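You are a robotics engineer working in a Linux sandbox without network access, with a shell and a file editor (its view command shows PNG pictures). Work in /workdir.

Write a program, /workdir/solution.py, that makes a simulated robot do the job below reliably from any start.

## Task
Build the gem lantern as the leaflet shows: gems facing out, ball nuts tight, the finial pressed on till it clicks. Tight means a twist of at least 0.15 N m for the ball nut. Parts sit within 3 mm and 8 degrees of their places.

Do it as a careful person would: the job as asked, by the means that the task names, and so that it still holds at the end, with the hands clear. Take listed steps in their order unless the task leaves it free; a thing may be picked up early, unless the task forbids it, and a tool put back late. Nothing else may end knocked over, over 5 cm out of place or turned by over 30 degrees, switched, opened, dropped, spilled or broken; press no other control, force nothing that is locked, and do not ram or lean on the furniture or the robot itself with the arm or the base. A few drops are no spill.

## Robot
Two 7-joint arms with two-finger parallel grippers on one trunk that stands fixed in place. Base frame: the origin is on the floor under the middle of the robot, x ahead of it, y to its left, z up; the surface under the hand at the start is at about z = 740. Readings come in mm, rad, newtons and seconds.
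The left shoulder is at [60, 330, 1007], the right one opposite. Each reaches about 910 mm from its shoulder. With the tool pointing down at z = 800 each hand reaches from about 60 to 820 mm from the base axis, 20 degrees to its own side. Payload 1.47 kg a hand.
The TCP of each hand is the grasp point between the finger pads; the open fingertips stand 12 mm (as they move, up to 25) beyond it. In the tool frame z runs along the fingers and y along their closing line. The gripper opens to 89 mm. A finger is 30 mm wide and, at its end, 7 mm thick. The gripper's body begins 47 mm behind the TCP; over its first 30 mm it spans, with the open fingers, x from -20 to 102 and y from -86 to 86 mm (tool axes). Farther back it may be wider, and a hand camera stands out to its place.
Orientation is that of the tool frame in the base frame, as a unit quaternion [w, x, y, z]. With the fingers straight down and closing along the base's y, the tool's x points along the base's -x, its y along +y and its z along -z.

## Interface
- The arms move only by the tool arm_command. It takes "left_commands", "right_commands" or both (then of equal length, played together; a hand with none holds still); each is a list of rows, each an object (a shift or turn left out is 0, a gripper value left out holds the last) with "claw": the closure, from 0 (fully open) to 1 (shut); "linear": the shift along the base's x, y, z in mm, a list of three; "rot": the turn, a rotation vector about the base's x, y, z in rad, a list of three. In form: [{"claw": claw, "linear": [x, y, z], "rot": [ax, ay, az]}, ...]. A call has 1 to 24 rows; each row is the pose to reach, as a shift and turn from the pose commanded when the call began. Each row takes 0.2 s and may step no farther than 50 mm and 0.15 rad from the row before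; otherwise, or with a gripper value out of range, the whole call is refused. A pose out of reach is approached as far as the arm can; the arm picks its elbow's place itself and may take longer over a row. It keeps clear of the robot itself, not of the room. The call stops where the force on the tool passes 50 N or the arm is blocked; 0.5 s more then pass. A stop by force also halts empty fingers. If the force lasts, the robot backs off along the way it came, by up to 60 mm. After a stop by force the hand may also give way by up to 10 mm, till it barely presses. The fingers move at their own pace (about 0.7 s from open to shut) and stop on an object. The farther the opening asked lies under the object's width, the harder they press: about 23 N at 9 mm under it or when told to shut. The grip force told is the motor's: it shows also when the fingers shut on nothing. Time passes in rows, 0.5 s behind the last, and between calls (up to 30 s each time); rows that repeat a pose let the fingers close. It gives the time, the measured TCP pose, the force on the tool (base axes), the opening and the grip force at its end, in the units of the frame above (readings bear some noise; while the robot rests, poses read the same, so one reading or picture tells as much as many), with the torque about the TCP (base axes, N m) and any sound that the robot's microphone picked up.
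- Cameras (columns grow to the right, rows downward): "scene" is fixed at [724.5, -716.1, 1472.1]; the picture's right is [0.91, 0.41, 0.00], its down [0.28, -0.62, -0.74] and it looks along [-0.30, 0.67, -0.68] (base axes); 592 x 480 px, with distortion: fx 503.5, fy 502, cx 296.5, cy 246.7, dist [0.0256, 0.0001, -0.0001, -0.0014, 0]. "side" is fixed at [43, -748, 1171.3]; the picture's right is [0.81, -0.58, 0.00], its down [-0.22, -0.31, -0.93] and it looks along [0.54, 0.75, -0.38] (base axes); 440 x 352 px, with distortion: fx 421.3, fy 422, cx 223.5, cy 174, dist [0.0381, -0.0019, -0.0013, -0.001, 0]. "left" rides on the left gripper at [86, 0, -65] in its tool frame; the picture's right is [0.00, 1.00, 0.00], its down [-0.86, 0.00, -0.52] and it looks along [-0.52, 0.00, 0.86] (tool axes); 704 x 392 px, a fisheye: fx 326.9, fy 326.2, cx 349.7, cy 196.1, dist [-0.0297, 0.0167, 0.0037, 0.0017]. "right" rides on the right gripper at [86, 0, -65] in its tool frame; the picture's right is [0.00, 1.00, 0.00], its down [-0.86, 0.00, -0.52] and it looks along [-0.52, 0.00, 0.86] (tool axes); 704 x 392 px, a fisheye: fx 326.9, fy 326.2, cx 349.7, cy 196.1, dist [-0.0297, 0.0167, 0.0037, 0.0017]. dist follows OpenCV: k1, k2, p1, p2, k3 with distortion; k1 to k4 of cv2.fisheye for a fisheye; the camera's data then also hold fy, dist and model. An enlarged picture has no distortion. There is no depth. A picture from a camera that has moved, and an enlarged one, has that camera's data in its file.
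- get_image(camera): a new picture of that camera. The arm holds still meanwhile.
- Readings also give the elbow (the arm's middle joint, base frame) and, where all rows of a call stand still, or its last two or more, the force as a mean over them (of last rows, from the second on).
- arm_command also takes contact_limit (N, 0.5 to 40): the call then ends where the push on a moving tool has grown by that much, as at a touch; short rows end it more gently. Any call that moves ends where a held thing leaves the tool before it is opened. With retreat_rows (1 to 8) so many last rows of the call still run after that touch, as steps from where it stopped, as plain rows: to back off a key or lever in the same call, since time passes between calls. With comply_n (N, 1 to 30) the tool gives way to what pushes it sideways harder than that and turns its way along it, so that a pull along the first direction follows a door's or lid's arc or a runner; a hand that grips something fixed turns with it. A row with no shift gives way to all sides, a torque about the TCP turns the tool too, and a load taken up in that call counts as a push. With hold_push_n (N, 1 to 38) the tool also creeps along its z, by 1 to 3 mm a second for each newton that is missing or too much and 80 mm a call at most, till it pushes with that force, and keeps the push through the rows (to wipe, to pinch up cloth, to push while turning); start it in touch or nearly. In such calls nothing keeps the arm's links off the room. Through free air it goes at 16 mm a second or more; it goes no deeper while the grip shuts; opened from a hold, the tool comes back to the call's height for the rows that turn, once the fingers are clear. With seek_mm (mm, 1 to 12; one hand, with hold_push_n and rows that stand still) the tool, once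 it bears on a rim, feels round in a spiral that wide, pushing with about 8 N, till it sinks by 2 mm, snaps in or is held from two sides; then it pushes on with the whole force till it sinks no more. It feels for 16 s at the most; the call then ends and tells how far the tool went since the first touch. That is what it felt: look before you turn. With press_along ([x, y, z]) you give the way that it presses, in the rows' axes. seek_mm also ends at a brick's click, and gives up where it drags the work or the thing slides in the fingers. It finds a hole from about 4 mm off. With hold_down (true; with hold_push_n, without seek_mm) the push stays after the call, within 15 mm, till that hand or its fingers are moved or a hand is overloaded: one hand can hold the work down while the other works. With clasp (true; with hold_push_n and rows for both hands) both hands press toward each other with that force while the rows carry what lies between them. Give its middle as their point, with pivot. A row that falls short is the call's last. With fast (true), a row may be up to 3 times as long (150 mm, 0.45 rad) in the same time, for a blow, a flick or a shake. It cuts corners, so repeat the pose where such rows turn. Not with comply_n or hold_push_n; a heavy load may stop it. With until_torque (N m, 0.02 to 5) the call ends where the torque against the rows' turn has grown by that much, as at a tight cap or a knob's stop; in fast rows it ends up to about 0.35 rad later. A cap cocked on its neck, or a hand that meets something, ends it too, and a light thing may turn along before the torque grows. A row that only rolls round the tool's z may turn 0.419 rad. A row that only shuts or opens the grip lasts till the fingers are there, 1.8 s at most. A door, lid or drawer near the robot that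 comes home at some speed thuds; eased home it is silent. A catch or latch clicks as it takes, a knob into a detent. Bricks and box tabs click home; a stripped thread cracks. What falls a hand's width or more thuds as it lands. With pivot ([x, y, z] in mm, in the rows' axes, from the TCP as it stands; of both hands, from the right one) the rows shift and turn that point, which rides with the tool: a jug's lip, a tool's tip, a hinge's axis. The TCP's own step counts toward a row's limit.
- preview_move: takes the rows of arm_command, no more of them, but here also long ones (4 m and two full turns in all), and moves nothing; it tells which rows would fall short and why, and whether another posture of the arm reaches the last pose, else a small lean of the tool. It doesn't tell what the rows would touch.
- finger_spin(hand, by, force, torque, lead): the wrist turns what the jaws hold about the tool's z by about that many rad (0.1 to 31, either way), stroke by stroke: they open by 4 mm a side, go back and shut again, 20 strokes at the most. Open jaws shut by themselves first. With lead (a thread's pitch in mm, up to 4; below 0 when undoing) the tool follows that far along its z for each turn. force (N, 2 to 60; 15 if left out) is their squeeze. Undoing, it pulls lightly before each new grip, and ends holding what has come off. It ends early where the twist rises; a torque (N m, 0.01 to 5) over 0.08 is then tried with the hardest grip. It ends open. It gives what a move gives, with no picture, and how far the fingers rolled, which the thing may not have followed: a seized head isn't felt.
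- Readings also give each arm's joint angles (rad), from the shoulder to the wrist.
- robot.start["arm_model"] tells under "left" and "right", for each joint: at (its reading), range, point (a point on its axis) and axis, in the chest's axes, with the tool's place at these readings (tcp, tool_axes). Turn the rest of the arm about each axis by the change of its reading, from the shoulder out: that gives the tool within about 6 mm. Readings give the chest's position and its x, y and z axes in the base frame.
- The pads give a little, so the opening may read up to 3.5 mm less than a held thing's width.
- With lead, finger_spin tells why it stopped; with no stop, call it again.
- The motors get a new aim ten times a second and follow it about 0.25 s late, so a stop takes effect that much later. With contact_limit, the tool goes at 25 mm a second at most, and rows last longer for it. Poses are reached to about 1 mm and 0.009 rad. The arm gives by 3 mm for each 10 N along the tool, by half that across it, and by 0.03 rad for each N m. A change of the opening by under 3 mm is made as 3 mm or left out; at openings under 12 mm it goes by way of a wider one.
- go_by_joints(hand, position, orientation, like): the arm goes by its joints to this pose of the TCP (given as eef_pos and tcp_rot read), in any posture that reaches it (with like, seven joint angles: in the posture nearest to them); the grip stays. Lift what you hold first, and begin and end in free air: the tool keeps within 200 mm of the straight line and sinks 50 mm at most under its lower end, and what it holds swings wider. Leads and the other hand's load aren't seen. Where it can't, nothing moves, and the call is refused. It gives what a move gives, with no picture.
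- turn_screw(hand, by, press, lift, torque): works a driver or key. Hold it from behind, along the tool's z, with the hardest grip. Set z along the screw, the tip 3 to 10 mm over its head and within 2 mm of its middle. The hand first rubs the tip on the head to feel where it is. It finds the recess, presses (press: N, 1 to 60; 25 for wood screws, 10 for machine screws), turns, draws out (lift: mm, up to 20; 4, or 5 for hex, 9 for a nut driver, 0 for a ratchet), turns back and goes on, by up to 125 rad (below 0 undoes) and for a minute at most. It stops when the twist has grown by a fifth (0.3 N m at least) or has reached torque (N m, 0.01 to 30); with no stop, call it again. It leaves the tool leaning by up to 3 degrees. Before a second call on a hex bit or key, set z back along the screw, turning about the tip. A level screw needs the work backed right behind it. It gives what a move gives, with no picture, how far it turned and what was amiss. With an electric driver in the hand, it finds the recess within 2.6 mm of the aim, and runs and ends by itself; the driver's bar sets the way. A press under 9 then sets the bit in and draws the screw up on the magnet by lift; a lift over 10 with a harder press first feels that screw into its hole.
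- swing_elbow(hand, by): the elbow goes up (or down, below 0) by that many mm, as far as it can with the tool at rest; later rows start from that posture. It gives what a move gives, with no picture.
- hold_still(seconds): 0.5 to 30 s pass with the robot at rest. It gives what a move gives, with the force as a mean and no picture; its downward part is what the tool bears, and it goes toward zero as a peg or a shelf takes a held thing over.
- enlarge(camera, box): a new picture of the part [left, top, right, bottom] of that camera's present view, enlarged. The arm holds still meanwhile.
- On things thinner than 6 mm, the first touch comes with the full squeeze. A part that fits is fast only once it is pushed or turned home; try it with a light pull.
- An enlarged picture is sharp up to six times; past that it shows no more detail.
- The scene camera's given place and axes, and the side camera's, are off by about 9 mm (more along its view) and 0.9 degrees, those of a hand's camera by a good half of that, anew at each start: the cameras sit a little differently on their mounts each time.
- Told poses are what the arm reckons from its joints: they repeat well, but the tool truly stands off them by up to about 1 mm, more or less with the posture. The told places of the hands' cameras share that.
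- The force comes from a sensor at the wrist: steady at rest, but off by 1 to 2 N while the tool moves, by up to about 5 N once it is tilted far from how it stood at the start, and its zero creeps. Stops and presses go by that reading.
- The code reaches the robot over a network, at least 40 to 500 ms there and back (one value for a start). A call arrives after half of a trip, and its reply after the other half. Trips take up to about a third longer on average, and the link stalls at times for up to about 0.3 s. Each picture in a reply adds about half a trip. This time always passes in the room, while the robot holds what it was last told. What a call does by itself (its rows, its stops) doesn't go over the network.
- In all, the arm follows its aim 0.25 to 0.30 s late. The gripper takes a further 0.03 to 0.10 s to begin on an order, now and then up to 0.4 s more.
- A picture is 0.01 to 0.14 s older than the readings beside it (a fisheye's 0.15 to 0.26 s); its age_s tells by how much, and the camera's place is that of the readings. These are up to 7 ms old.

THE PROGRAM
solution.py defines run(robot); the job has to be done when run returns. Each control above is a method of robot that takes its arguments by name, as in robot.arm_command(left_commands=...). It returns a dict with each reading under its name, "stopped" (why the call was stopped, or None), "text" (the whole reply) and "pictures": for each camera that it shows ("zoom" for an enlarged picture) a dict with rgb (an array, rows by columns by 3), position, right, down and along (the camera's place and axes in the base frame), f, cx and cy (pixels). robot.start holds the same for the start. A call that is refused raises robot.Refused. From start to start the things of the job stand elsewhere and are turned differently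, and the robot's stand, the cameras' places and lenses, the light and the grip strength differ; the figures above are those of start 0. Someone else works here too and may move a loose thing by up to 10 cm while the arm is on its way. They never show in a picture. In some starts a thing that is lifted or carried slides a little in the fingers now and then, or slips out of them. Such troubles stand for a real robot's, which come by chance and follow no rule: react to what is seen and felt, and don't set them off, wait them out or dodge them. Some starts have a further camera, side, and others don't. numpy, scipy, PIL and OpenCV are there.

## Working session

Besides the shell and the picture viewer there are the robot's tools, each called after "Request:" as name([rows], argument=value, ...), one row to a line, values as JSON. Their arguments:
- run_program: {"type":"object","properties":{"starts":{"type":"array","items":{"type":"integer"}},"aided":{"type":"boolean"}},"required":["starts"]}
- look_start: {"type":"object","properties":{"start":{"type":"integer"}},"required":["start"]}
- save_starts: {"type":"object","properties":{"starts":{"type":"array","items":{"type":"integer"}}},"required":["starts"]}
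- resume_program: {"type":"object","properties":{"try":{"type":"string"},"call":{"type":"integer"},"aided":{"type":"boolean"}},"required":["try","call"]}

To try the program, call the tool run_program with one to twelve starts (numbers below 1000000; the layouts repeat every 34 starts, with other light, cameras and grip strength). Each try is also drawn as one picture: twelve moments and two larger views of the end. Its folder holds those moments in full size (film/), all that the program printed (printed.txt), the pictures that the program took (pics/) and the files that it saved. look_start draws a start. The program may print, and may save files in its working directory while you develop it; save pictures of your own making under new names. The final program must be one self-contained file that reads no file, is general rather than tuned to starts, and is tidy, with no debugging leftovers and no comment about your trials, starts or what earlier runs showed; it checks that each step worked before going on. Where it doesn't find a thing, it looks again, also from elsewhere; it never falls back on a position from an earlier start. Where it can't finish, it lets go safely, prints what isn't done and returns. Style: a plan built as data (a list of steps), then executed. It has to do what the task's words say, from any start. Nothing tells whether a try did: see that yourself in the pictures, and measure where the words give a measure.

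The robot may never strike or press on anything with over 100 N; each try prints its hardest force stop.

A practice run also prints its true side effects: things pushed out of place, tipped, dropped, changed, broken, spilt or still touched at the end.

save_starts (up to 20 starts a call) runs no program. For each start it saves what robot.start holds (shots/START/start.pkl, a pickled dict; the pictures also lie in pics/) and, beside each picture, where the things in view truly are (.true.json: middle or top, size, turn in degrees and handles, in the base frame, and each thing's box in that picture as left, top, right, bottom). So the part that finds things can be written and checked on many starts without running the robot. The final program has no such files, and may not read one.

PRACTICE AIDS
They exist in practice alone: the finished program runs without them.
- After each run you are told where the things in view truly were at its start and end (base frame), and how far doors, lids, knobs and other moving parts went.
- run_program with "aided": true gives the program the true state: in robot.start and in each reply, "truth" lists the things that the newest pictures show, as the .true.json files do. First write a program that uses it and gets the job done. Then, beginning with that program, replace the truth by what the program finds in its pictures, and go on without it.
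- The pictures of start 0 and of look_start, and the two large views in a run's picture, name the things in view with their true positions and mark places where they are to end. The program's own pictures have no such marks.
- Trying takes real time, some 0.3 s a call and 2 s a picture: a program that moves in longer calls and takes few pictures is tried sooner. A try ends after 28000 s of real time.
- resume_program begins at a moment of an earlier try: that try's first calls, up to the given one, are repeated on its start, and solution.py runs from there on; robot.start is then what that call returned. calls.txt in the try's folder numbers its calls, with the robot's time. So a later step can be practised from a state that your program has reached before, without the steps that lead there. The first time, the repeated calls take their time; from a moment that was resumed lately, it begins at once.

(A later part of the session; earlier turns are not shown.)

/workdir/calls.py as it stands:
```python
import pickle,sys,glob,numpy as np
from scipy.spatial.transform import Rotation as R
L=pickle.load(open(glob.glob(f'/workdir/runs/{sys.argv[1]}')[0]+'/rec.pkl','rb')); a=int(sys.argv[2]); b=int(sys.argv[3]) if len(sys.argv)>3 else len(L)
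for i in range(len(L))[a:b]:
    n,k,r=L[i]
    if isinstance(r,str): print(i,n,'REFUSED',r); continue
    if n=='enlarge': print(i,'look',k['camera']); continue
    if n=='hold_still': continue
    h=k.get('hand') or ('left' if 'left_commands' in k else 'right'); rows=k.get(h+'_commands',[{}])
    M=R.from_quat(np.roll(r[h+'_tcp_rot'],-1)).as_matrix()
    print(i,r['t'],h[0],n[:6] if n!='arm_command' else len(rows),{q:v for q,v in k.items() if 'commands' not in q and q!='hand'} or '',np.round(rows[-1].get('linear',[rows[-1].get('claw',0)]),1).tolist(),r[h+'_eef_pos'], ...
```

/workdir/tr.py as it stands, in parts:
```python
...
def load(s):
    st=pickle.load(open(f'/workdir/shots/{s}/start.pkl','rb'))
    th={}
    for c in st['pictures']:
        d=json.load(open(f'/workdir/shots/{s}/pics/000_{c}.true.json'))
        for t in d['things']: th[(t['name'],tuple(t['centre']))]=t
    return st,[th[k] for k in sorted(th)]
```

Request:
run_program(starts=[547,550,553,556,559,562,565,569,572,575], aided=true)

```text
start 547: the program ran to its end; ended at 811 s after 466 calls; force stops 0; side effects: ln post is still touched; picture: runs/045_start547/film.png
truly, at the start (base frame, mm): lantern base middle [623.0, 104.0, 804.0], turned 175.0 degrees; grooved post middle [437.0, 366.0, 802.0], turned -80.0 degrees; gem pane middle [557.0, 247.0, 793.0], turned -92.0 degrees; grooved post middle [488.0, 375.0, 802.0], turned -80.0 degrees; gem pane middle [605.0, 245.0, 793.0], turned -92.0 degrees; grooved post middle [539.0, 384.0, 802.0], turned -80.0 degrees; gem pane middle [701.0, 242.0, 793.0], turned -92.0 degrees; grooved post middle [590.0, 393.0, 802.0], turned -80.0 degrees; gem pane middle [653.0, 243.0, 793.0], turned -92.0 degrees; votive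 holder middle [390.0, -127.0, 756.0], turned 144.0 degrees; votive candle middle [501.0, 57.0, 779.0], turned -45.0 degrees; lantern top middle [517.0, -81.0, 749.0], turned 27.0 degrees; lantern dome middle [770.0, -182.0, 762.0], turned 11.0 degrees; ball nut middle [397.0, -309.0, 752.0], turned 28.0 degrees; ball nut middle [642.0, -171.0, 752.0], turned -82.0 degrees; ball nut middle [484.0, -201.0, 752.0], turned 40.0 degrees
truly, at the end (base frame, mm): lantern base middle [623.0, 104.0, 804.0], turned 175.0 degrees; grooved post middle [411.0, 139.0, 953.0], turned -160.0 degrees; gem pane middle [557.0, 247.0, 793.0], turned -92.0 degrees; grooved post middle [583.0, 151.0, 804.0], turned -95.0 degrees; gem pane middle [605.0, 245.0, 793.0], turned -92.0 degrees; grooved post middle [576.0, 63.0, 804.0], turned -95.0 degrees; gem pane middle [701.0, 242.0, 793.0], turned -92.0 degrees; grooved post middle [663.0, 56.0, 804.0], turned -95.0 degrees; gem pane middle [653.0, 243.0, 793.0], turned -92.0 degrees; votive holder middle [624.0, 103.0, 774.0], turned 167.0 degrees; votive candle middle [623.0, 103.0, 801.0], turned -20.0 degrees; lantern top middle [517.0, -81.0, 749.0], turned 27.0 degrees; lantern dome middle [770.0, -182.0, 762.0], turned 11.0 degrees; ball nut middle [397.0, -309.0, 752.0], turned 28.0 degrees; ball nut middle [642.0, -171.0, 752.0], turned -82.0 degrees; ball nut middle [484.0, -201.0, 752.0], turned 40.0 degrees
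While trying to fit a holder: the holder slipped out of the fingers.
While trying to fit a post: the post slipped out of the fingers.
While trying to fit a post: the post slipped out of the fingers.
While trying to fit a post: the left arm stopped short: out of reach.
While trying to fit a post: the left arm stopped short: out of reach.
While trying to fit a post: the left arm stopped short: out of reach.
While trying to fit a post: the left arm stopped short: out of reach.
While trying to fit a post: the left arm stopped short: out of reach.
While trying to fit a post: the left arm stopped short: out of reach.
While trying to fit a post: the left arm stopped short: out of reach.
While trying to fit a post: the left arm stopped short: out of reach.
While trying to fit a post: the left arm stopped short: out of reach.
While trying to fit a post: the left arm stopped short: out of reach.
While trying to fit a post: the left arm stopped short: out of reach.
While trying to fit a post: the left arm stopped short: out of reach.
Not done: fit a post; fit a pane; fit a pane; fit a pane; fit a pane; fit a top; fit a nut; tighten a nut; fit a nut; tighten a nut; fit a nut; tighten a nut; fit a nut; tighten a nut; fit a dome; fit a finial; press home a finial
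While trying to take the hands away: the left arm stopped short: out of reach.
While trying to take the hands away: the left arm stopped short: out of reach.
While trying to take the hands away: the left arm stopped short: out of reach.
While trying to take the hands away: the left arm stopped short: out of reach.
While trying to take the hands away: the left arm stopped short: out of reach.
While trying to take the hands away: the left arm stopped short: out of reach.
While trying to take the hands away: the left arm stopped short: out of reach.
While trying to take the hands away: the left arm stopped short: out of reach.
While trying to take the hands away: the left arm stopped short: out of reach.
While trying to take the hands away: the left arm stopped short: out of reach.
While trying to take the hands away: the left arm stopped short: out of reach.
While trying to take the hands away: the left arm stopped short: out of reach.

start 550: the program ran to its end; ended at 2821 s after 1355 calls; force stops 0; side effects: none; picture: runs/045_start550/film.png
truly, at the start (base frame, mm): lantern base middle [566.0, 73.0, 804.0], turned -5.0 degrees; grooved post middle [543.0, 424.0, 802.0], turned -101.0 degrees; gem pane middle [534.0, 257.0, 793.0], turned -77.0 degrees; grooved post middle [594.0, 414.0, 802.0], turned -101.0 degrees; gem pane middle [581.0, 267.0, 793.0], turned -77.0 degrees; grooved post middle [644.0, 404.0, 802.0], turned -101.0 degrees; gem pane middle [675.0, 289.0, 793.0], turned -77.0 degrees; grooved post middle [695.0, 393.0, 802.0], turned -101.0 degrees; gem pane middle [628.0, 278.0, 793.0], turned -77.0 degrees; votive holder middle [733.0, 148.0, 756.0], turned -111.0 degrees; votive candle middle [721.0, 2.0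, 779.0], turned 109.0 degrees; lantern top middle [508.0, -130.0, 749.0], turned -20.0 degrees; lantern dome middle [641.0, -233.0, 762.0], turned 101.0 degrees; ball nut middle [778.0, -371.0, 752.0], turned -12.0 degrees; ball nut middle [754.0, -104.0, 752.0], turned -178.0 degrees; ball nut middle [704.0, -135.0, 752.0], turned 36.0 degrees
truly, at the end (base frame, mm): lantern base middle [566.0, 71.0, 804.0], turned -5.0 degrees; grooved post middle [525.0, 118.0, 804.0], turned -96.0 degrees; gem pane middle [611.0, 68.0, 805.0], turned 86.0 degrees; grooved post middle [613.0, 112.0, 804.0], turned -93.0 degrees; gem pane middle [570.0, 116.0, 805.0], turned 176.0 degrees; grooved post middle [518.0, 31.0, 804.0], turned -95.0 degrees; gem pane middle [520.0, 74.0, 805.0], turned -95.0 degrees; grooved post middle [606.0, 24.0, 804.0], turned -97.0 degrees; gem pane middle [562.0, 26.0, 805.0], turned -4.0 degrees; votive holder middle [566.0, 71.0, 774.0], turned -114.0 degrees; votive candle middle [566.0, 70.0, 801.0], turned 180.0 degrees; lantern top middle [566.0, 71.0, 863.0], turned -5.0 degrees; lantern dome middle [566.0, 71.0, 887.0], turned 111.0 degrees; ball nut middle [606.0, 24.0, 871.0], turned -35.0 degrees; ball nut middle [613.0, 112.0, 871.0], turned 147.0 degrees; ball nut middle [525.0, 119.0, 871.0], turned 4.0 degrees
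While trying to fit a post: the post slipped out of the fingers.
While trying to fit a post: the fingers met something on their way to the post.
While trying to fit a pane: the pane is no longer where it was.
While trying to fit a top: the top slipped out of the fingers.
While trying to fit a top: the top slipped out of the fingers.
While trying to fit a finial: the finial slipped out of the fingers.
The lantern is built.

start 553: the program ran to its end; ended at 2945 s after 1343 calls; force stops 0; side effects: none; picture: runs/045_start553/film.png
truly, at the start (base frame, mm): lantern base middle [484.0, 97.0, 804.0], turned 151.0 degrees; grooved post middle [542.0, 456.0, 802.0], turned -111.0 degrees; gem pane middle [538.0, 283.0, 793.0], turned -91.0 degrees; grooved post middle [590.0, 437.0, 802.0], turned -111.0 degrees; gem pane middle [586.0, 282.0, 793.0], turned -91.0 degrees; grooved post middle [638.0, 418.0, 802.0], turned -111.0 degrees; gem pane middle [682.0, 279.0, 793.0], turned -91.0 degrees; grooved post middle [686.0, 399.0, 802.0], turned -111.0 degrees; gem pane middle [634.0, 280.0, 793.0], turned -91.0 degrees; votive holder middle [633.0, 49.0, 756.0], turned -129.0 degrees; votive candle middle [641.0, -38.0, 779.0], turned 43.0 degrees; lantern top middle [492.0, -156.0, 749.0], turned -102.0 degrees; lantern dome middle [473.0, -279.0, 762.0], turned 21.0 degrees; ball nut middle [390.0, -135.0, 752.0], turned 149.0 degrees; ball nut middle [754.0, -45.0, 752.0], turned 22.0 degrees; ball nut middle [753.0, 29.0, 752.0], turned -49.0 degrees
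truly, at the end (base frame, mm): lantern base middle [484.0, 97.0, 804.0], turned 151.0 degrees; grooved post middle [544.0, 114.0, 804.0], turned -119.0 degrees; gem pane middle [524.0, 75.0, 805.0], turned 61.0 degrees; grooved post middle [501.0, 37.0, 804.0], turned -29.0 degrees; gem pane middle [506.0, 136.0, 805.0], turned 151.0 degrees; grooved post middle [466.0, 157.0, 804.0], turned -29.0 degrees; gem pane middle [445.0, 119.0, 805.0], turned -119.0 degrees; grooved post middle [424.0, 79.0, 804.0], turned -120.0 degrees; gem pane middle [462.0, 57.0, 805.0], turned -28.0 degrees; votive holder middle [484.0, 97.0, 774.0], turned -112.0 degrees; votive candle middle [484.0, 97.0, 801.0], turned 44.0 degrees; lantern top middle [484.0, 96.0, 863.0], turned -29.0 degrees; lantern dome middle [484.0, 97.0, 887.0], turned 39.0 degrees; ball nut middle [466.0, 157.0, 871.0], turned 155.0 degrees; ball nut middle [501.0, 37.0, 871.0], turned -49.0 degrees; ball nut middle [543.0, 114.0, 871.0], turned -17.0 degrees
While trying to fit a post: the post slipped out of the fingers.
While trying to fit a pane: the pane slipped out of the fingers.
While trying to fit a pane: the pane is no longer where it was.
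While trying to fit a pane: the pane is no longer where it was.
While trying to fit a pane: the pane's gems are on its other side.
While trying to fit a pane: the pane's gems are on its other side.
While trying to fit a pane: the pane's gems are on its other side.
While trying to fit a pane: the pane's gems are on its other side.
While trying to fit a top: the top slipped out of the fingers.
While trying to fit a finial: the finial slipped out of the fingers.
The lantern is built.

start 556: the program ran to its end; ended at 5682 s after 3039 calls; force stops 0; side effects: none; picture: runs/045_start556/film.png
truly, at the start (base frame, mm): lantern base middle [464.0, 149.0, 804.0], turned 32.0 degrees; grooved post middle [415.0, 493.0, 802.0], turned -118.0 degrees; gem pane middle [517.0, 298.0, 793.0], turned -89.0 degrees; grooved post middle [461.0, 469.0, 802.0], turned -118.0 degrees; gem pane middle [565.0, 299.0, 793.0], turned -89.0 degrees; grooved post middle [506.0, 444.0, 802.0], turned -118.0 degrees; gem pane middle [661.0, 300.0, 793.0], turned -89.0 degrees; grooved post middle [552.0, 420.0, 802.0], turned -118.0 degrees; gem pane middle [613.0, 300.0, 793.0], turned -89.0 degrees; votive holder middle [594.0, 63.0, 756.0], turned 70.0 degrees; votive candle middle [596.0, -10.0, 779.0], turned 140.0 degrees; lantern top middle [452.0, -100.0, 749.0], turned -78.0 degrees; lantern dome middle [728.0, -148.0, 762.0], turned 153.0 degrees; ball nut middle [552.0, -155.0, 752.0], turned 66.0 degrees; ball nut middle [662.0, 95.0, 752.0], turned 107.0 degrees; ball nut middle [460.0, -290.0, 752.0], turned 46.0 degrees
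truly, at the end (base frame, mm): lantern base middle [465.0, 149.0, 804.0], turned 32.0 degrees; grooved post middle [526.0, 135.0, 804.0], turned -148.0 degrees; gem pane middle [442.0, 188.0, 805.0], turned -148.0 degrees; grooved post middle [450.0, 88.0, 804.0], turned -59.0 degrees; gem pane middle [427.0, 125.0, 805.0], turned -59.0 degrees; grooved post middle [479.0, 210.0, 804.0], turned -148.0 degrees; gem pane middle [490.0, 110.0, 805.0], turned 32.0 degrees; grooved post middle [404.0, 164.0, 804.0], turned -147.0 degrees; gem pane middle [504.0, 173.0, 805.0], turned 121.0 degrees; votive holder middle [465.0, 149.0, 774.0], turned 172.0 degrees; votive candle middle [465.0, 149.0, 801.0], turned -117.0 degrees; lantern top middle [466.0, 149.0, 863.0], turned -58.0 degrees; lantern dome middle [728.0, -148.0, 762.0], turned 153.0 degrees; ball nut middle [424.0, -90.0, 752.0], turned 89.0 degrees; ball nut middle [479.0, 210.0, 871.0], turned 99.0 degrees; ball nut middle [499.0, -53.0, 752.0], turned -180.0 degrees
While trying to fit a holder: the holder slipped out of the fingers.
While trying to fit a candle: the candle slipped out of the fingers.
While trying to fit a post: the post slipped out of the fingers.
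While trying to fit a nut: the nut is no longer where it was.
While trying to fit a nut: the nut is no longer where it was.
While trying to fit a nut: the nut slipped out of the fingers.
While trying to fit a nut: the fingers did not close on the nut.
While trying to fit a nut: the nut is no longer where it was.
While trying to fit a nut: no nut can be taken to its place.
While trying to fit a nut: the nut did not go in.
While trying to fit a nut: no nut can be taken to its place.
While trying to fit a nut: no nut can be taken to its place.
While trying to fit a nut: no nut can be taken to its place.
While trying to fit a nut: the fingers did not close on the nut.
While trying to fit a nut: the nut is no longer where it was.
Not done: fit a nut; tighten a nut; fit a nut; tighten a nut; fit a nut; tighten a nut; fit a dome; fit a finial; press home a finial

start 559: the program ran to its end; ended at 3345 s after 1686 calls; force stops 0; side effects: ln tip on the floor; picture: runs/045_start559/film.png
truly, at the start (base frame, mm): lantern base middle [693.0, 141.0, 804.0], turned 170.0 degrees; grooved post middle [475.0, 473.0, 802.0], turned -86.0 degrees; gem pane middle [550.0, 330.0, 793.0], turned -83.0 degrees; grooved post middle [527.0, 477.0, 802.0], turned -86.0 degrees; gem pane middle [597.0, 336.0, 793.0], turned -83.0 degrees; grooved post middle [578.0, 480.0, 802.0], turned -86.0 degrees; gem pane middle [693.0, 347.0, 793.0], turned -83.0 degrees; grooved post middle [630.0, 484.0, 802.0], turned -86.0 degrees; gem pane middle [645.0, 341.0, 793.0], turned -83.0 degrees; votive holder middle [520.0, 166.0, 756.0], turned -22.0 degrees; votive candle middle [592.0, -241.0, 779.0], turned 73.0 degrees; lantern top middle [511.0, -43.0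, 749.0], turned -129.0 degrees; lantern dome middle [417.0, -207.0, 762.0], turned -40.0 degrees; ball nut middle [831.0, -89.0, 752.0], turned -136.0 degrees; ball nut middle [729.0, -200.0, 752.0], turned 62.0 degrees; ball nut middle [629.0, 13.0, 752.0], turned 44.0 degrees
truly, at the end (base frame, mm): lantern base middle [639.0, 174.0, 804.0], turned 170.0 degrees; grooved post middle [690.0, 210.0, 804.0], turned -99.0 degrees; gem pane middle [594.0, 182.0, 805.0], turned -100.0 degrees; grooved post middle [675.0, 124.0, 804.0], turned -10.0 degrees; gem pane middle [631.0, 130.0, 805.0], turned -10.0 degrees; grooved post middle [603.0, 225.0, 804.0], turned -9.0 degrees; gem pane middle [684.0, 166.0, 805.0], turned 80.0 degrees; grooved post middle [588.0, 138.0, 804.0], turned -97.0 degrees; gem pane middle [647.0, 219.0, 805.0], turned 170.0 degrees; votive holder middle [639.0, 174.0, 774.0], turned 41.0 degrees; votive candle middle [639.0, 174.0, 801.0], turned 153.0 degrees; lantern top middle [639.0, 174.0, 863.0], turned -100.0 degrees; lantern dome middle [639.0, 173.0, 887.0], turned 109.0 degrees; ball nut middle [675.0, 123.0, 871.0], turned -159.0 degrees; ball nut middle [689.0, 210.0, 871.0], turned 127.0 degrees; ball nut middle [603.0, 225.0, 871.0], turned 36.0 degrees
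While trying to fit a holder: the holder slipped out of the fingers.
While trying to fit a post: the post slipped out of the fingers.
While trying to fit a nut: the nut slipped out of the fingers.
While trying to fit a nut: the nut slipped out of the fingers.
While trying to fit a dome: the dome slipped out of the fingers.
While trying to fit a dome: the dome slipped out of the fingers.
While trying to fit a finial: the finial slipped out of the fingers.
While trying to fit a finial: no finial can be taken to its place.
While trying to fit a finial: no finial can be taken to its place.
While trying to fit a finial: no finial can be taken to its place.
While trying to fit a finial: no finial can be taken to its place.
While trying to fit a finial: no finial can be taken to its place.
While trying to fit a finial: no finial can be taken to its place.
While trying to fit a finial: no finial can be taken to its place.
While trying to fit a finial: no finial can be taken to its place.
While trying to fit a finial: no finial can be taken to its place.
While trying to fit a finial: no finial can be taken to its place.
While trying to fit a finial: no finial can be taken to its place.
Not done: fit a finial; press home a finial

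start 562: the program ran to its end; ended at 1117 s after 610 calls; force stops 0; side effects: ln candle on the floor; picture: runs/045_start562/film.png
truly, at the start (base frame, mm): lantern base middle [478.0, 119.0, 804.0], turned 67.0 degrees; grooved post middle [566.0, 475.0, 802.0], turned -93.0 degrees; gem pane middle [532.0, 326.0, 793.0], turned -102.0 degrees; grooved post middle [618.0, 472.0, 802.0], turned -93.0 degrees; gem pane middle [579.0, 316.0, 793.0], turned -102.0 degrees; grooved post middle [670.0, 469.0, 802.0], turned -93.0 degrees; gem pane middle [673.0, 297.0, 793.0], turned -102.0 degrees; grooved post middle [722.0, 466.0, 802.0], turned -93.0 degrees; gem pane middle [626.0, 307.0, 793.0], turned -102.0 degrees; votive holder middle [644.0, 84.0, 756.0], turned 153.0 degrees; votive candle middle [385.0, -174.0, 779.0], turned -85.0 degrees; lantern top middle [425.0, -64.0, 749.0], turned 83.0 degrees; lantern dome middle [459.0, -224.0, 762.0], turned 126.0 degrees; ball nut middle [690.0, -251.0, 752.0], turned 85.0 degrees; ball nut middle [633.0, 9.0, 752.0], turned 57.0 degrees; ball nut middle [735.0, 111.0, 752.0], turned -173.0 degrees
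truly, at the end (base frame, mm): lantern base middle [478.0, 119.0, 804.0], turned 67.0 degrees; grooved post middle [566.0, 475.0, 802.0], turned -93.0 degrees; gem pane middle [532.0, 326.0, 793.0], turned -102.0 degrees; grooved post middle [618.0, 472.0, 802.0], turned -93.0 degrees; gem pane middle [579.0, 316.0, 793.0], turned -102.0 degrees; grooved post middle [670.0, 469.0, 802.0], turned -93.0 degrees; gem pane middle [673.0, 297.0, 793.0], turned -102.0 degrees; grooved post middle [722.0, 466.0, 802.0], turned -93.0 degrees; gem pane middle [626.0, 307.0, 793.0], turned -102.0 degrees; votive holder middle [479.0, 119.0, 774.0], turned -158.0 degrees; votive candle middle [312.0, -203.0, 18.0], turned -114.0 degrees; lantern top middle [425.0, -64.0, 749.0], turned 83.0 degrees; lantern dome middle [459.0, -224.0, 762.0], turned 126.0 degrees; ball nut middle [690.0, -251.0, 752.0], turned 85.0 degrees; ball nut middle [633.0, 9.0, 752.0], turned 57.0 degrees; ball nut middle [735.0, 111.0, 752.0], turned -173.0 degrees
While trying to fit a holder: the holder is no longer where it was.
While trying to fit a holder: the holder slipped out of the fingers.
While trying to fit a candle: the candle slipped out of the fingers.
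While trying to fit a candle: no candle can be taken to its place.
While trying to fit a candle: the candle lies out of reach.
While trying to fit a candle: the candle lies out of reach.
While trying to fit a candle: the candle lies out of reach.
While trying to fit a candle: no candle can be taken to its place.
While trying to fit a candle: no candle can be taken to its place.
While trying to fit a candle: the candle lies out of reach.
While trying to fit a candle: no candle can be taken to its place.
While trying to fit a candle: no candle can be taken to its place.
While trying to fit a candle: the candle lies out of reach.
While trying to fit a candle: no candle can be taken to its place.
Not done: fit a candle; fit a post; fit a post; fit a post; fit a post; fit a pane; fit a pane; fit a pane; fit a pane; fit a top; fit a nut; tighten a nut; fit a nut; tighten a nut; fit a nut; tighten a nut; fit a nut; tighten a nut; fit a dome; fit a finial; press home a finial

start 565: the program ran to its end; ended at 2451 s after 1085 calls; force stops 0; side effects: none; picture: runs/045_start565/film.png
truly, at the start (base frame, mm): lantern base middle [558.0, 149.0, 804.0], turned 93.0 degrees; grooved post middle [554.0, 477.0, 802.0], turned -83.0 degrees; gem pane middle [543.0, 291.0, 793.0], turned -70.0 degrees; grooved post middle [605.0, 483.0, 802.0], turned -83.0 degrees; gem pane middle [588.0, 308.0, 793.0], turned -70.0 degrees; grooved post middle [657.0, 490.0, 802.0], turned -83.0 degrees; gem pane middle [678.0, 340.0, 793.0], turned -70.0 degrees; grooved post middle [708.0, 496.0, 802.0], turned -83.0 degrees; gem pane middle [633.0, 324.0, 793.0], turned -70.0 degrees; votive holder middle [738.0, -38.0, 756.0], turned -64.0 degrees; votive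 candle middle [730.0, 141.0, 779.0], turned 123.0 degrees; lantern top middle [518.0, -55.0, 749.0], turned -90.0 degrees; lantern dome middle [816.0, -84.0, 762.0], turned 12.0 degrees; ball nut middle [728.0, -277.0, 752.0], turned 9.0 degrees; ball nut middle [486.0, -147.0, 752.0], turned 69.0 degrees; ball nut middle [459.0, 130.0, 752.0], turned 179.0 degrees
truly, at the end (base frame, mm): lantern base middle [559.0, 148.0, 804.0], turned 93.0 degrees; grooved post middle [601.0, 194.0, 804.0], turned -86.0 degrees; gem pane middle [561.0, 102.0, 805.0], turned 3.0 degrees; grooved post middle [513.0, 190.0, 804.0], turned -87.0 degrees; gem pane middle [605.0, 150.0, 805.0], turned 92.0 degrees; grooved post middle [517.0, 102.0, 804.0], turned -90.0 degrees; gem pane middle [557.0, 193.0, 805.0], turned -177.0 degrees; grooved post middle [605.0, 105.0, 804.0], turned -87.0 degrees; gem pane middle [514.0, 145.0, 805.0], turned -88.0 degrees; votive holder middle [559.0, 147.0, 774.0], turned -15.0 degrees; votive candle middle [559.0, 147.0, 801.0], turned 126.0 degrees; lantern top middle [559.0, 147.0, 863.0], turned 2.0 degrees; lantern dome middle [559.0, 148.0, 887.0], turned 2.0 degrees; ball nut middle [517.0, 102.0, 871.0], turned -11.0 degrees; ball nut middle [601.0, 194.0, 871.0], turned 88.0 degrees; ball nut middle [605.0, 106.0, 871.0], turned -14.0 degrees
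While trying to fit a candle: the candle slipped out of the fingers.
While trying to fit a pane: the pane slipped out of the fingers.
While trying to fit a nut: the nut slipped out of the fingers.
The lantern is built.

start 569: the program ran to its end; ended at 1619 s after 901 calls; force stops 11, the hardest at 62 N; side effects: none; picture: runs/045_start569/film.png
truly, at the start (base frame, mm): lantern base middle [559.0, 123.0, 804.0], turned -3.0 degrees; grooved post middle [591.0, 435.0, 802.0], turned -88.0 degrees; gem pane middle [556.0, 342.0, 793.0], turned -120.0 degrees; grooved post middle [643.0, 437.0, 802.0], turned -88.0 degrees; gem pane middle [598.0, 318.0, 793.0], turned -120.0 degrees; grooved post middle [695.0, 439.0, 802.0], turned -88.0 degrees; gem pane middle [681.0, 270.0, 793.0], turned -120.0 degrees; grooved post middle [747.0, 442.0, 802.0], turned -88.0 degrees; gem pane middle [639.0, 294.0, 793.0], turned -120.0 degrees; votive holder middle [688.0, 129.0, 756.0], turned -16.0 degrees; votive candle middle [723.0, -261.0, 779.0], turned -15.0 degrees; lantern top middle [550.0, -65.0, 749.0], turned 120.0 degrees; lantern dome middle [452.0, -281.0, 762.0], turned 96.0 degrees; ball nut middle [746.0, -71.0, 752.0], turned -169.0 degrees; ball nut middle [428.0, 8.0, 752.0], turned 117.0 degrees; ball nut middle [667.0, -46.0, 752.0], turned -57.0 degrees
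truly, at the end (base frame, mm): lantern base middle [559.0, 122.0, 804.0], turned -3.0 degrees; grooved post middle [517.0, 168.0, 804.0], turned -93.0 degrees; gem pane middle [556.0, 342.0, 793.0], turned -120.0 degrees; grooved post middle [512.0, 80.0, 804.0], turned -93.0 degrees; gem pane middle [598.0, 318.0, 793.0], turned -120.0 degrees; grooved post middle [600.0, 76.0, 804.0], turned -90.0 degrees; gem pane middle [681.0, 270.0, 793.0], turned -120.0 degrees; grooved post middle [662.0, 113.0, 749.0], turned 178.0 degrees; gem pane middle [639.0, 294.0, 793.0], turned -120.0 degrees; votive holder middle [559.0, 123.0, 774.0], turned -19.0 degrees; votive candle middle [558.0, 123.0, 801.0], turned -8.0 degrees; lantern top middle [550.0, -65.0, 749.0], turned 120.0 degrees; lantern dome middle [452.0, -281.0, 762.0], turned 96.0 degrees; ball nut middle [746.0, -69.0, 752.0], turned -169.0 degrees; ball nut middle [428.0, 8.0, 752.0], turned 117.0 degrees; ball nut middle [667.0, -46.0, 752.0], turned -57.0 degrees
re from after the stop); the commanded pose is now the measured one.
While trying to fit a post: the right arm stopped short: stopped in row 10 (right hand): the force on the tool passed its limit at 60 N (the readings are from after the stop); the commanded pose is now the measured one.
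While trying to fit a post: the right arm stopped short: stopped in row 10 (right hand): the force on the tool passed its limit at 62 N (the readings are from after the stop); the commanded pose is now the measured one.
While trying to fit a post: the right arm stopped short: stopped in row 10 (right hand): the force on the tool passed its limit at 60 N (the readings are from after the stop); the commanded pose is now the measured one.
While trying to fit a post: the right arm stopped short: stopped in row 10 (right hand): the force on the tool passed its limit at 62 N (the readings are from after the stop); the commanded pose is now the measured one.
While trying to fit a post: the right arm stopped short: stopped in row 10 (right hand): the force on the tool passed its limit at 60 N (the readings are from after the stop); the commanded pose is now the measured one.
While trying to fit a post: the right arm stopped short: stopped in row 10 (right hand): the force on the tool passed its limit at 60 N (the readings are from after the stop); the commanded pose is now the measured one.
While trying to fit a post: the right arm stopped short: stopped in row 10 (right hand): the force on the tool passed its limit at 61 N (the readings are from after the stop); the commanded pose is now the measured one.
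While trying to fit a post: the right arm stopped short: stopped in row 10 (right hand): the force on the tool passed its limit at 59 N (the readings are from after the stop); the commanded pose is now the measured one.
While trying to fit a post: the right arm stopped short: stopped in row 10 (right hand): the force on the tool passed its limit at 61 N (the readings are from after the stop); the commanded pose is now the measured one.
While trying to fit a post: the right arm stopped short: stopped in row 10 (right hand): the force on the tool passed its limit at 60 N (the readings are from after the stop); the commanded pose is now the measured one.
Not done: fit a post; fit a pane; fit a pane; fit a pane; fit a pane; fit a top; fit a nut; tighten a nut; fit a nut; tighten a nut; fit a nut; tighten a nut; fit a nut; tighten a nut; fit a dome; fit a finial; press home a finial

start 572: the program ran to its end; ended at 1975 s after 919 calls; force stops 0; side effects: none; picture: runs/045_start572/film.png
truly, at the start (base frame, mm): lantern base middle [466.0, 141.0, 804.0], turned 126.0 degrees; grooved post middle [527.0, 478.0, 802.0], turned -119.0 degrees; gem pane middle [545.0, 294.0, 793.0], turned -89.0 degrees; grooved post middle [572.0, 453.0, 802.0], turned -119.0 degrees; gem pane middle [593.0, 295.0, 793.0], turned -89.0 degrees; grooved post middle [618.0, 428.0, 802.0], turned -119.0 degrees; gem pane middle [689.0, 296.0, 793.0], turned -89.0 degrees; grooved post middle [663.0, 403.0, 802.0], turned -119.0 degrees; gem pane middle [641.0, 295.0, 793.0], turned -89.0 degrees; votive holder middle [674.0, -47.0, 756.0], turned -47.0 degrees; votive candle middle [699.0, 92.0, 779.0], turned -36.0 degrees; lantern top middle [461.0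, -115.0, 749.0], turned 165.0 degrees; lantern dome middle [486.0, -241.0, 762.0], turned -102.0 degrees; ball nut middle [571.0, -279.0, 752.0], turned -135.0 degrees; ball nut middle [663.0, -124.0, 752.0], turned 170.0 degrees; ball nut middle [635.0, 156.0, 752.0], turned -120.0 degrees
truly, at the end (base frame, mm): lantern base middle [465.0, 141.0, 804.0], turned 128.0 degrees; grooved post middle [458.0, 79.0, 804.0], turned -143.0 degrees; gem pane middle [438.0, 176.0, 805.0], turned -142.0 degrees; grooved post middle [404.0, 149.0, 804.0], turned -144.0 degrees; gem pane middle [430.0, 114.0, 805.0], turned -52.0 degrees; grooved post middle [474.0, 203.0, 804.0], turned -52.0 degrees; gem pane middle [493.0, 105.0, 805.0], turned 38.0 degrees; grooved post middle [527.0, 133.0, 804.0], turned -52.0 degrees; gem pane middle [501.0, 169.0, 805.0], turned 127.0 degrees; votive holder middle [466.0, 142.0, 774.0], turned -40.0 degrees; votive candle middle [466.0, 142.0, 801.0], turned -28.0 degrees; lantern top middle [466.0, 141.0, 863.0], turned -142.0 degrees; lantern dome middle [465.0, 141.0, 887.0], turned -79.0 degrees; ball nut middle [404.0, 149.0, 871.0], turned -145.0 degrees; ball nut middle [527.0, 133.0, 871.0], turned 149.0 degrees; ball nut middle [473.0, 203.0, 871.0], turned -121.0 degrees
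While trying to fit a holder: the holder slipped out of the fingers.
While trying to fit a post: the post slipped out of the fingers.
The lantern is built.

start 575: the program ran to its end; ended at 2294 s after 1071 calls; force stops 0; side effects: none; picture: runs/045_start575/film.png
truly, at the start (base frame, mm): lantern base middle [501.0, 43.0, 804.0], turned 108.0 degrees; grooved post middle [554.0, 340.0, 802.0], turned -79.0 degrees; gem pane middle [587.0, 188.0, 793.0], turned -79.0 degrees; grooved post middle [605.0, 350.0, 802.0], turned -79.0 degrees; gem pane middle [634.0, 197.0, 793.0], turned -79.0 degrees; grooved post middle [656.0, 360.0, 802.0], turned -79.0 degrees; gem pane middle [728.0, 216.0, 793.0], turned -79.0 degrees; grooved post middle [707.0, 370.0, 802.0], turned -79.0 degrees; gem pane middle [681.0, 206.0, 793.0], turned -79.0 degrees; votive holder middle [763.0, -69.0, 756.0], turned -42.0 degrees; votive candle middle [731.0, -234.0, 779.0], turned -33.0 degrees; lantern top middle [508.0, -134.0, 749.0], turned -90.0 degrees; lantern dome middle [670.0, -126.0, 762.0], turned -130.0 degrees; ball nut middle [791.0, -352.0, 752.0], turned 179.0 degrees; ball nut middle [578.0, -243.0, 752.0], turned 169.0 degrees; ball nut middle [751.0, -135.0, 752.0], turned 6.0 degrees
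truly, at the end (base frame, mm): lantern base middle [501.0, 42.0, 804.0], turned 107.0 degrees; grooved post middle [531.0, 97.0, 804.0], turned -73.0 degrees; gem pane middle [489.0, 86.0, 805.0], turned -163.0 degrees; grooved post middle [447.0, 71.0, 804.0], turned -163.0 degrees; gem pane middle [458.0, 29.0, 805.0], turned -73.0 degrees; grooved post middle [472.0, -13.0, 804.0], turned -165.0 degrees; gem pane middle [514.0, -2.0, 805.0], turned 17.0 degrees; grooved post middle [556.0, 13.0, 804.0], turned -73.0 degrees; gem pane middle [545.0, 56.0, 805.0], turned 107.0 degrees; votive holder middle [502.0, 42.0, 774.0], turned -39.0 degrees; votive candle middle [502.0, 42.0, 801.0], turned -1.0 degrees; lantern top middle [502.0, 42.0, 863.0], turned -73.0 degrees; lantern dome middle [502.0, 43.0, 887.0], turned -129.0 degrees; ball nut middle [556.0, 13.0, 871.0], turned 133.0 degrees; ball nut middle [530.0, 97.0, 871.0], turned 159.0 degrees; ball nut middle [472.0, -13.0, 871.0], turned -54.0 degrees
While trying to fit a post: the post slipped out of the fingers.
While trying to fit a post: the post slipped out of the fingers.
While trying to fit a top: the top slipped out of the fingers.
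While trying to fit a finial: the finial slipped out of the fingers.
The lantern is built.
```

```bash
cd /workdir; cat nt.sh; echo ---547; grep -n "DROP\|TROUBLE\|STEP" runs/045_start547/notes.txt | cut -c1-160 | head -20; tail -60 runs/045_start547/notes.txt | head -34 | cut -c1-220; cat jj.py
```

```text
#!/bin/bash
# nt.sh run-glob [pattern] [tail]: compact notes
for f in /workdir/runs/$1/notes.txt; do echo "== $(basename $(dirname $f))"; grep -E "${2:-.}" $f | sed -E 's/ +/ /g; s/\[ /[/g; s/ \]/]/g' | cut -c1-${4:-170} | tail -${3:-30}; done
---547
1:STEP 0 0 find_things 0
15:STEP 1 58 fetch_base 29
16:STEP 2 58 make_room 29
17:STEP 3 58 fit_part 31
23:DROP holder 2 [ 483.3 -128.2  821.3]
24:TROUBLE 143.0 the holder slipped out of the fingers 
40:STEP 4 162 fit_part 56
50:STEP 5 192 fit_part 62
56:DROP post 1 [489.  374.4 981.3]
57:TROUBLE 363.4 the post slipped out of the fingers 
69:STEP 6 284 fit_part 80
75:DROP post 12 [577.   61.8 980.1]
76:TROUBLE 516.6 the post slipped out of the fingers 
87:STEP 7 375 fit_part 94
97:STEP 8 410 fit_part 99
108:TROUBLE 783.7 the left arm stopped short: out of reach 
110:TROUBLE 786.1 the left arm stopped short: out of reach 
111:TROUBLE 787.3 the left arm stopped short: out of reach 
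112:TROUBLE 788.4 the left arm stopped short: out of reach 
113:TROUBLE 789.5 the left arm stopped short: out of reach 
 weight 0.6
DROP post 12 [577.   61.8 980.1]
TROUBLE 516.6 the post slipped out of the fingers 
post [((0.41), 0.6, [575.0, 62.0], 0), ((0.95), (0.93), [451.0, 116.0], 90)]
plan post 3.74 ('left', 18, 0) None
see post left [540.55 382.89 752.  ] [-0.44 -0.26 -0.  ] 0.0 0.94 d024
see post left [540.61 382.75 752.08] [ 0.06 -0.14  0.08] 0.0 1.0 d025
 grip 17.9 [-0.7  0.2  0.5] 23.9 0.23
 weight 0.0
 align [ 0.52 -0.12  0.51 -0.06  0.06  0.03  0.79  0.01 -1.22  0.13 -0.22 -0.06  3.42 -0.46  0.03] [0.94 0.94 0.89 0.79] d026
 close [-0.1   0.09  0.26  0.    0.    0.03 -0.18  0.01  0.    0.01 -0.    0.01  3.39 -0.83 -0.03] [0.96 0.99 0.99 0.9 ] d027
  down post [0. 0.] [-0.36  0.22  0.31] [0.5 0.4 2.1]
see post left [576.94  62.8  754.35] [-0.24  0.24  0.35] 0.0 0.99 d028
STEP 7 375 fit_part 94
plan post 5.56 ('left', 18, 0) None
see post left [591.54 391.96 752.  ] [-0.69 -0.01 -0.  ] 0.0 0.99 d029
see post left [591.67 392.27 752.02] [0.13 0.31 0.02] 0.0 0.99 d030
 grip 17.9 [-0.7  0.4  0. ] 24.3 0.16
 weight 0.4
 align [ 0.31 -0.04  0.22  0.05  0.07  0.05  0.29  0.06 -1.02 -0.2  -0.15 -1.09  3.82 -0.66 -0.32] [0.92 0.94 0.81 0.88] d031
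 close [-0.23  0.25  0.04  0.    0.    0.01 -0.2  -0.04  0.14  0.01  0.01  0.02  3.55 -0.78 -0.36] [0.94 0.96 1.   0.95] d032
  down post [0. 0.] [-0.01 -0.18  0.47] [ 2.1 -0.2  1.3]
see post left [664.27  55.12 754.21] [-0.91  0.03  0.21] 0.0 0.97 d033
STEP 8 410 fit_part 99
plan post 12.49 ('left', 18, 55) (array([428.,  28.]), 0)
 side [0, 0, 0, 0, 0, 0, 0, 0, 0, 0, 0, 0, 0, 0, 0, 0, 0, 0]
rests post [(89, (0.92)), (0, (0.48)), (89, (0.92)), (89, (0.49)), (90, (0.39)), (90, (0.48)), (91, (0.95)), (90, (0.45)), (90, (0.39)), (89, (0.46))]
examined [499.97 106.42 749.07] 90.64 d034
plan post 12.53 ('left', 18, 55) (array([428.,  28.]), 0)
 side [0, 0, 0, 0, 1, 1, 0, 0, 1, 1, 1, 1, 1, 1, 1, 1, 1, 1]
see post left [549.74  97.34 749.42] [ 0.63  0.13 -0.21] 90.07 0.9 d035
see post left [548.94  97.37 749.66] [-0.8   0.04  0.23] 90.1 0.94 d036
 grip 18.5 [-0.6 -1.   0. ] 24.3 54.14
 inland 152.0 []
import pickle,sys,glob,numpy as np
L=pickle.load(open(glob.glob(f'/workdir/runs/{sys.argv[1]}')[0]+'/rec.pkl','rb')); h=sys.argv[2]; last=None
a=int(sys.argv[3]) if len(sys.argv)>3 else 0; b=int(sys.argv[4]) if len(sys.argv)>4 else 10**6
for i,(n,k,r) in enumerate(L):
    if isinstance(r,str) or h+'_joint angles' not in r or not a<=i<=b: continue
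    j=np.array(r[h+'_joint angles'])
    if last is None or np.abs(j-last).max()>0.6: print(i,n[:5],np.round(r[h+'_eef_pos']).astype(int).tolist(),np.round(j,2).tolist(),np.round(r[h+'_elbow']).astype(int).tolist()); last=j
```

```bash
cd /workdir; echo ---569; grep -n "DROP\|TROUBLE\|STEP" runs/045_start569/notes.txt | cut -c1-130 | head -16; awk '/DROP post/{c++} c>=1' runs/045_start569/notes.txt | grep -v "^ align\|^ close\|  down" | cut -c1-200 | tail -60 | head -40
```

```text
---569
1:STEP 0 0 find_things 1
15:STEP 1 54 fetch_base 28
16:STEP 2 54 make_room 28
17:STEP 3 54 fit_part 30
27:STEP 4 86 fit_part 36
33:DROP candle 2 [ 723.9 -203.   863.3]
34:TROUBLE 174.2 the candle slipped out of the fingers 
72:STEP 5 235 fit_part 90
82:STEP 6 271 fit_part 95
88:DROP post 1 [643.8 436.2 980.8]
89:TROUBLE 483.7 the post slipped out of the fingers 
102:STEP 7 366 fit_part 114
108:DROP post 1 [694.9 438.5 979.8]
109:TROUBLE 632.1 the post slipped out of the fingers 
121:STEP 8 457 fit_part 129
127:DROP post 12 [604.5 162.6 983.3]
TROUBLE 1162.5 the right arm stopped short: stopped in row 10 (right hand): the force on the tool passed its limit at 60 N (the readings are from after the stop); the commanded pose is now the measure
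plan post 31.37 ('right', 18, 55) (array([ 470., -186.]), 0)
 side [0, 0, 0, 0, 0, 0, 0, 0, 0, 0, 0, 0, 0, 0]
TROUBLE 1185.7 the right arm stopped short: stopped in row 10 (right hand): the force on the tool passed its limit at 62 N (the readings are from after the stop); the commanded pose is now the measure
 again [-0.83  0.72 -1.  ] 5.23
plan post 39.37 ('right', 18, 55) (array([ 470., -186.]), 0)
 side [0, 0, 0, 0, 0, 0, 0, 0, 0, 0, 0, 0, 0, 0]
TROUBLE 1208.4 the right arm stopped short: stopped in row 10 (right hand): the force on the tool passed its limit at 60 N (the readings are from after the stop); the commanded pose is now the measure
top [((0.87), 0.6, [550.0, -68.0], 0), ((0.87), (0.81), [550.0, -68.0], 0)]
dome [((0.96), 0.6, [451.0, -285.0], 0), ((0.33), (1.0), [449.0, -298.0], 142), ((0.96), (0.95), [451.0, -285.0], 0)]
finial [((0.63), 0.6, [665.0, -180.0], 90), ((0.63), (0.94), [665.0, -180.0], 90), ((0.62), (0.9), [665.0, -180.0], 90)]
nut [((0.92), 0.6, [746.0, -71.0], 0), ((0.91), (0.98), [428.0, 6.0], 0), ((0.77), (0.97), [428.0, 3.0], 180), ((0.91), (0.96), [666.0, -48.0], 0), ((0.92), (0.96), [746.0, -71.0], 0), ((0.74), (0.95)
nut [((0.92), 0.6, [666.0, -48.0], 0), ((0.91), (0.96), [666.0, -48.0], 0), ((0.92), (0.96), [746.0, -71.0], 0), ((0.74), (0.95), [667.0, -49.0], 180), ((0.7), (0.95), [746.0, -72.0], 180), ((0.94), (
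nut [((0.91), (0.96), [666.0, -48.0], 0), ((0.74), (0.95), [667.0, -49.0], 180), ((0.94), (0.94), [664.0, -256.0], 0), ((0.69), (0.93), [664.0, -256.0], 180), ((0.58), (0.92), [669.0, -44.0], 158), ((
nut [((0.91), (0.96), [666.0, -48.0], 0), ((0.74), (0.95), [667.0, -49.0], 180), ((0.58), (0.92), [669.0, -44.0], 158), ((0.65), (0.89), [658.0, -37.0], 90)]
post [((0.74), 0.6, [662.0, 61.0], 90), ((0.75), (0.95), [662.0, 161.0], 90), ((0.31), (0.76), [663.0, 145.0], 0)]
plan post 47.37 ('right', 18, 55) (array([ 470., -186.]), 0)
 side [0, 0, 0, 0, 0, 0, 0, 0, 0, 0, 0, 0, 0, 0]
TROUBLE 1309.5 the right arm stopped short: stopped in row 10 (right hand): the force on the tool passed its limit at 62 N (the readings are from after the stop); the commanded pose is now the measure
 again [-1.8  0.5 -0.8] 6.11
plan post 55.37 ('right', 18, 55) (array([ 470., -186.]), 0)
 side [0, 0, 0, 0, 0, 0, 0, 0, 0, 0, 0, 0, 0, 0]
TROUBLE 1332.2 the right arm stopped short: stopped in row 10 (right hand): the force on the tool passed its limit at 60 N (the readings are from after the stop); the commanded pose is now the measure
 again [-2.46  0.43 -0.7 ] 6.17
plan post 63.37 ('right', 18, 55) (array([ 470., -186.]), 0)
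 side [0, 0, 0, 0, 0, 0, 0, 0, 0, 0, 0, 0, 0, 0]
TROUBLE 1356.9 the right arm stopped short: stopped in row 10 (right hand): the force on the tool passed its limit at 60 N (the readings are from after the stop); the commanded pose is now the measure
top [((0.97), 0.6, [550.0, -67.0], 0), ((0.97), (0.81), [550.0, -67.0], 0)]
dome [((0.96), 0.6, [451.0, -285.0], 0), ((0.4), (0.99), [444.0, -276.0], 142), ((0.96), (0.96), [451.0, -285.0], 0)]
finial [((0.71), 0.6, [665.0, -181.0], 90), ((0.71), (0.94), [665.0, -181.0], 90), ((0.69), (0.9), [665.0, -181.0], 90)]
nut [((0.95), 0.6, [428.0, 6.0], 0), ((0.95), (0.98), [428.0, 6.0], 0), ((0.74), (0.98), [427.0, 6.0], 180), ((0.94), (0.97), [747.0, -71.0], 0), ((0.69), (0.96), [746.0, -71.0], 180), ((0.88), (0.95)
nut [((0.93), 0.6, [747.0, -71.0], 0), ((0.94), (0.97), [747.0, -71.0], 0), ((0.69), (0.96), [746.0, -71.0], 180), ((0.88), (0.95), [666.0, -48.0], 0), ((0.68), (0.95), [667.0, -48.0], 180), ((0.95), 
nut [((0.95), 0.6, [663.0, -257.0], 0), ((0.88), (0.95), [666.0, -48.0], 0), ((0.68), (0.95), [667.0, -48.0], 180), ((0.95), (0.92), [663.0, -257.0], 0), ((0.71), (0.92), [663.0, -257.0], 180), ((0.53
nut [((0.9), 0.6, [666.0, -48.0], 0), ((0.88), (0.95), [666.0, -48.0], 0), ((0.68), (0.95), [667.0, -48.0], 180), ((0.53), (0.9), [669.0, -44.0], 158), ((0.62), (0.87), [660.0, -36.0], 90)]
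post [((0.79), 0.6, [662.0, 161.0], 90), ((0.77), (0.87), [662.0, 62.0], 90), ((0.19), (0.72), [665.0, 146.0], 0), ((0.2), (0.71), [661.0, 72.0], 0)]
plan post 71.37 ('right', 18, 55) (array([ 470., -186.]), 0)
 side [0, 0, 0, 0, 0, 0, 0, 0, 0, 0, 0, 0, 0, 0]
TROUBLE 1458.4 the right arm stopped short: stopped in row 10 (right hand): the force on the tool passed its limit at 61 N (the readings are from after the stop); the commanded pose is now the measure
 again [-1.16 -0.61 -1.6 ] 6.31
plan post 79.37 ('right', 18, 55) (array([ 470., -186.]), 0)
```

```bash
cd /workdir; python3 calls.py 045_start547 428 446 | cut -c1-250; python3 jj.py 045_start547 left 400 450; python3 - <<'E'
import pickle,numpy as np
L=pickle.load(open('/workdir/runs/045_start547/rec.pkl','rb'))
print(L[0][2]['arm_model']['left']['range'])
for i in range(434,446):
    n,k,r=L[i]
    if isinstance(r,dict) and n=='arm_command': print(i,np.round(r['left_joint angles'],2).tolist(),r['left_elbow'],r['text'].split('chest axes')[1].split('\n',1)[-1][:400].replace('\n',' | '))
E
```

```text
428 760.0 l 5  [15.7, 83.4, -24.7] [467.1, 112.5, 809.3] yaw 169 tilt 55 F [-0.7, -1.0, -0.9] w 34.3 
430 look left
431 762.9 l 1  [1.5, 1.2, -14.0] [468.8, 113.9, 795.5] yaw 169 tilt 54 F [-0.7, -0.9, -1.0] w 34.3 
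432 765.0 l 7 {'contact_limit': 5} [-0.2, -0.5, -24.4] [469.1, 112.8, 771.2] yaw 169 tilt 54 F [-0.6, -1.3, -1.2] w 34.3 
434 look left
435 767.8 l 1  [-1.3, 0.6, -3.0] [468.1, 113.9, 768.6] yaw 168 tilt 54 F [-0.2, -0.8, -0.8] w 34.3 
436 768.9 l 1  [0.9] [467.7, 113.6, 769.0] yaw 168 tilt 54 F [-0.6, -1.0, 0.0] w 18.5 
437 770.3 l 1  [0, 0, 15] [467.1, 114.0, 783.5] yaw 168 tilt 54 F [-0.6, -1.1, -1.2] w 17.9 
438 771.9 l swing_ {'by': 200} [0] [467.5, 113.8, 783.5] yaw 168 tilt 54 F [-0.6, -1.1, -1.1] w 17.9 
439 777.0 l 22  [-17.2, 400.3, 262.5] [450.7, 513.4, 1046.3] yaw -180 tilt 0 F [0.0, -0.3, -0.3] w 17.9 
440 778.1 l 2  [-0.3, 5.9, 0.0] [450.3, 519.9, 1046.0] yaw -180 tilt 0 F [-0.6, 0.1, -0.3] w 17.9 
441 779.2 l swing_ {'by': 400} [0] [450.3, 520.0, 1046.0] yaw -180 tilt 0 F [-0.2, 0.4, -0.3] w 17.9 
442 go_by_joints REFUSED it found no way there; nothing moved
443 783.7 l 22  [-22.3, -510.8, -198.3] [431.6, 117.2, 889.0] yaw 106 tilt 28 F [0.0, 0.6, -0.2] w 17.9 
444 786.1 l 22  [18.4, 402.8, 157.0] [430.7, 117.7, 894.1] yaw 106 tilt 27 F [0.2, 0.9, -0.7] w 17.9 
445 787.3 l 22  [19.3, 402.3, 151.9] [429.4, 118.8, 901.3] yaw 107 tilt 27 F [0.1, 0.7, 0.1] w 17.9 
400 arm_c [664, 56, 958] [0.36, 0.74, 0.12, 1.01, -0.09, 1.39, 0.36] [279, 241, 1189]
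412 arm_c [332, 517, 1046] [-0.15, -0.55, -0.35, 2.28, -0.18, 1.38, -0.42] [-53, 331, 1283]
425 arm_c [452, 29, 834] [-1.08, -0.83, 1.99, 2.68, 0.18, -0.5, 0.92] [-5, 105, 1190]
438 swing [468, 114, 784] [-1.98, -0.65, 2.72, 2.72, 0.37, -1.0, 0.4] [166, 141, 1211]
439 arm_c [451, 513, 1046] [-1.23, 0.81, 1.55, 1.41, 2.32, -1.65, -2.93] [181, 513, 1208]
443 arm_c [432, 117, 889] [0.17, 0.95, 1.0, 1.47, 2.18, -1.66, -3.06] [304, 244, 1154]
[[-3.05433, 3.05433], [-2.02458, 2.05949], [-3.05433, 3.05433], [-0.05236, 3.15905], [-3.05433, 3.05433], [-1.65806, 3.10669], [-3.05433, 3.05433]]
435 [-1.51, -1.0, 2.22, 2.73, 0.05, -0.94, 1.03] [86.0, 65.0, 1138.9] : [[1.0, 0.0, -0.0001], [0.0, 1.0, 0.0], [0.0001, 0.0, 1.0]]
436 [-1.51, -1.0, 2.22, 2.73, 0.05, -0.94, 1.02] [85.8, 64.9, 1140.1] : [[1.0, 0.0, 0.0], [0.0, 1.0, 0.0], [0.0, 0.0, 1.0]]
437 [-1.48, -0.94, 2.17, 2.75, 0.02, -0.91, 1.0] [81.0, 73.1, 1155.9] : [[1.0, 0.0, 0.0], [0.0, 1.0, 0.0], [0.0, 0.0, 1.0]]
439 [-1.23, 0.81, 1.55, 1.41, 2.32, -1.65, -2.93] [180.9, 513.3, 1208.1] : [[1.0, 0.0001, 0.0], [-0.0001, 1.0, 0.0001], [0.0, -0.0001, 1.0]]
440 [-1.21, 0.79, 1.5, 1.38, 2.35, -1.65, -2.97] [182.8, 509.0, 1210.1] : [[1.0, 0.0, 0.0], [0.0, 1.0, 0.0], [0.0, 0.0, 1.0]]
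443 [0.17, 0.95, 1.0, 1.47, 2.18, -1.66, -3.06] [304.1, 243.7, 1154.0] : [[1.0, -0.0001, 0.0], [0.0001, 1.0, 0.0], [0.0, 0.0, 1.0]]
444 [0.16, 0.93, 1.01, 1.49, 2.18, -1.65, -3.06] [301.9, 247.0, 1159.0] : [[1.0, 0.0, 0.0], [0.0, 1.0, 0.0], [0.0, 0.0, 1.0]]
445 [0.15, 0.92, 1.01, 1.49, 2.19, -1.66, -3.06] [299.9, 248.1, 1162.1] : [[1.0, 0.0, 0.0], [0.0, 1.0, 0.0], [0.0, 0.0, 1.0]]
```

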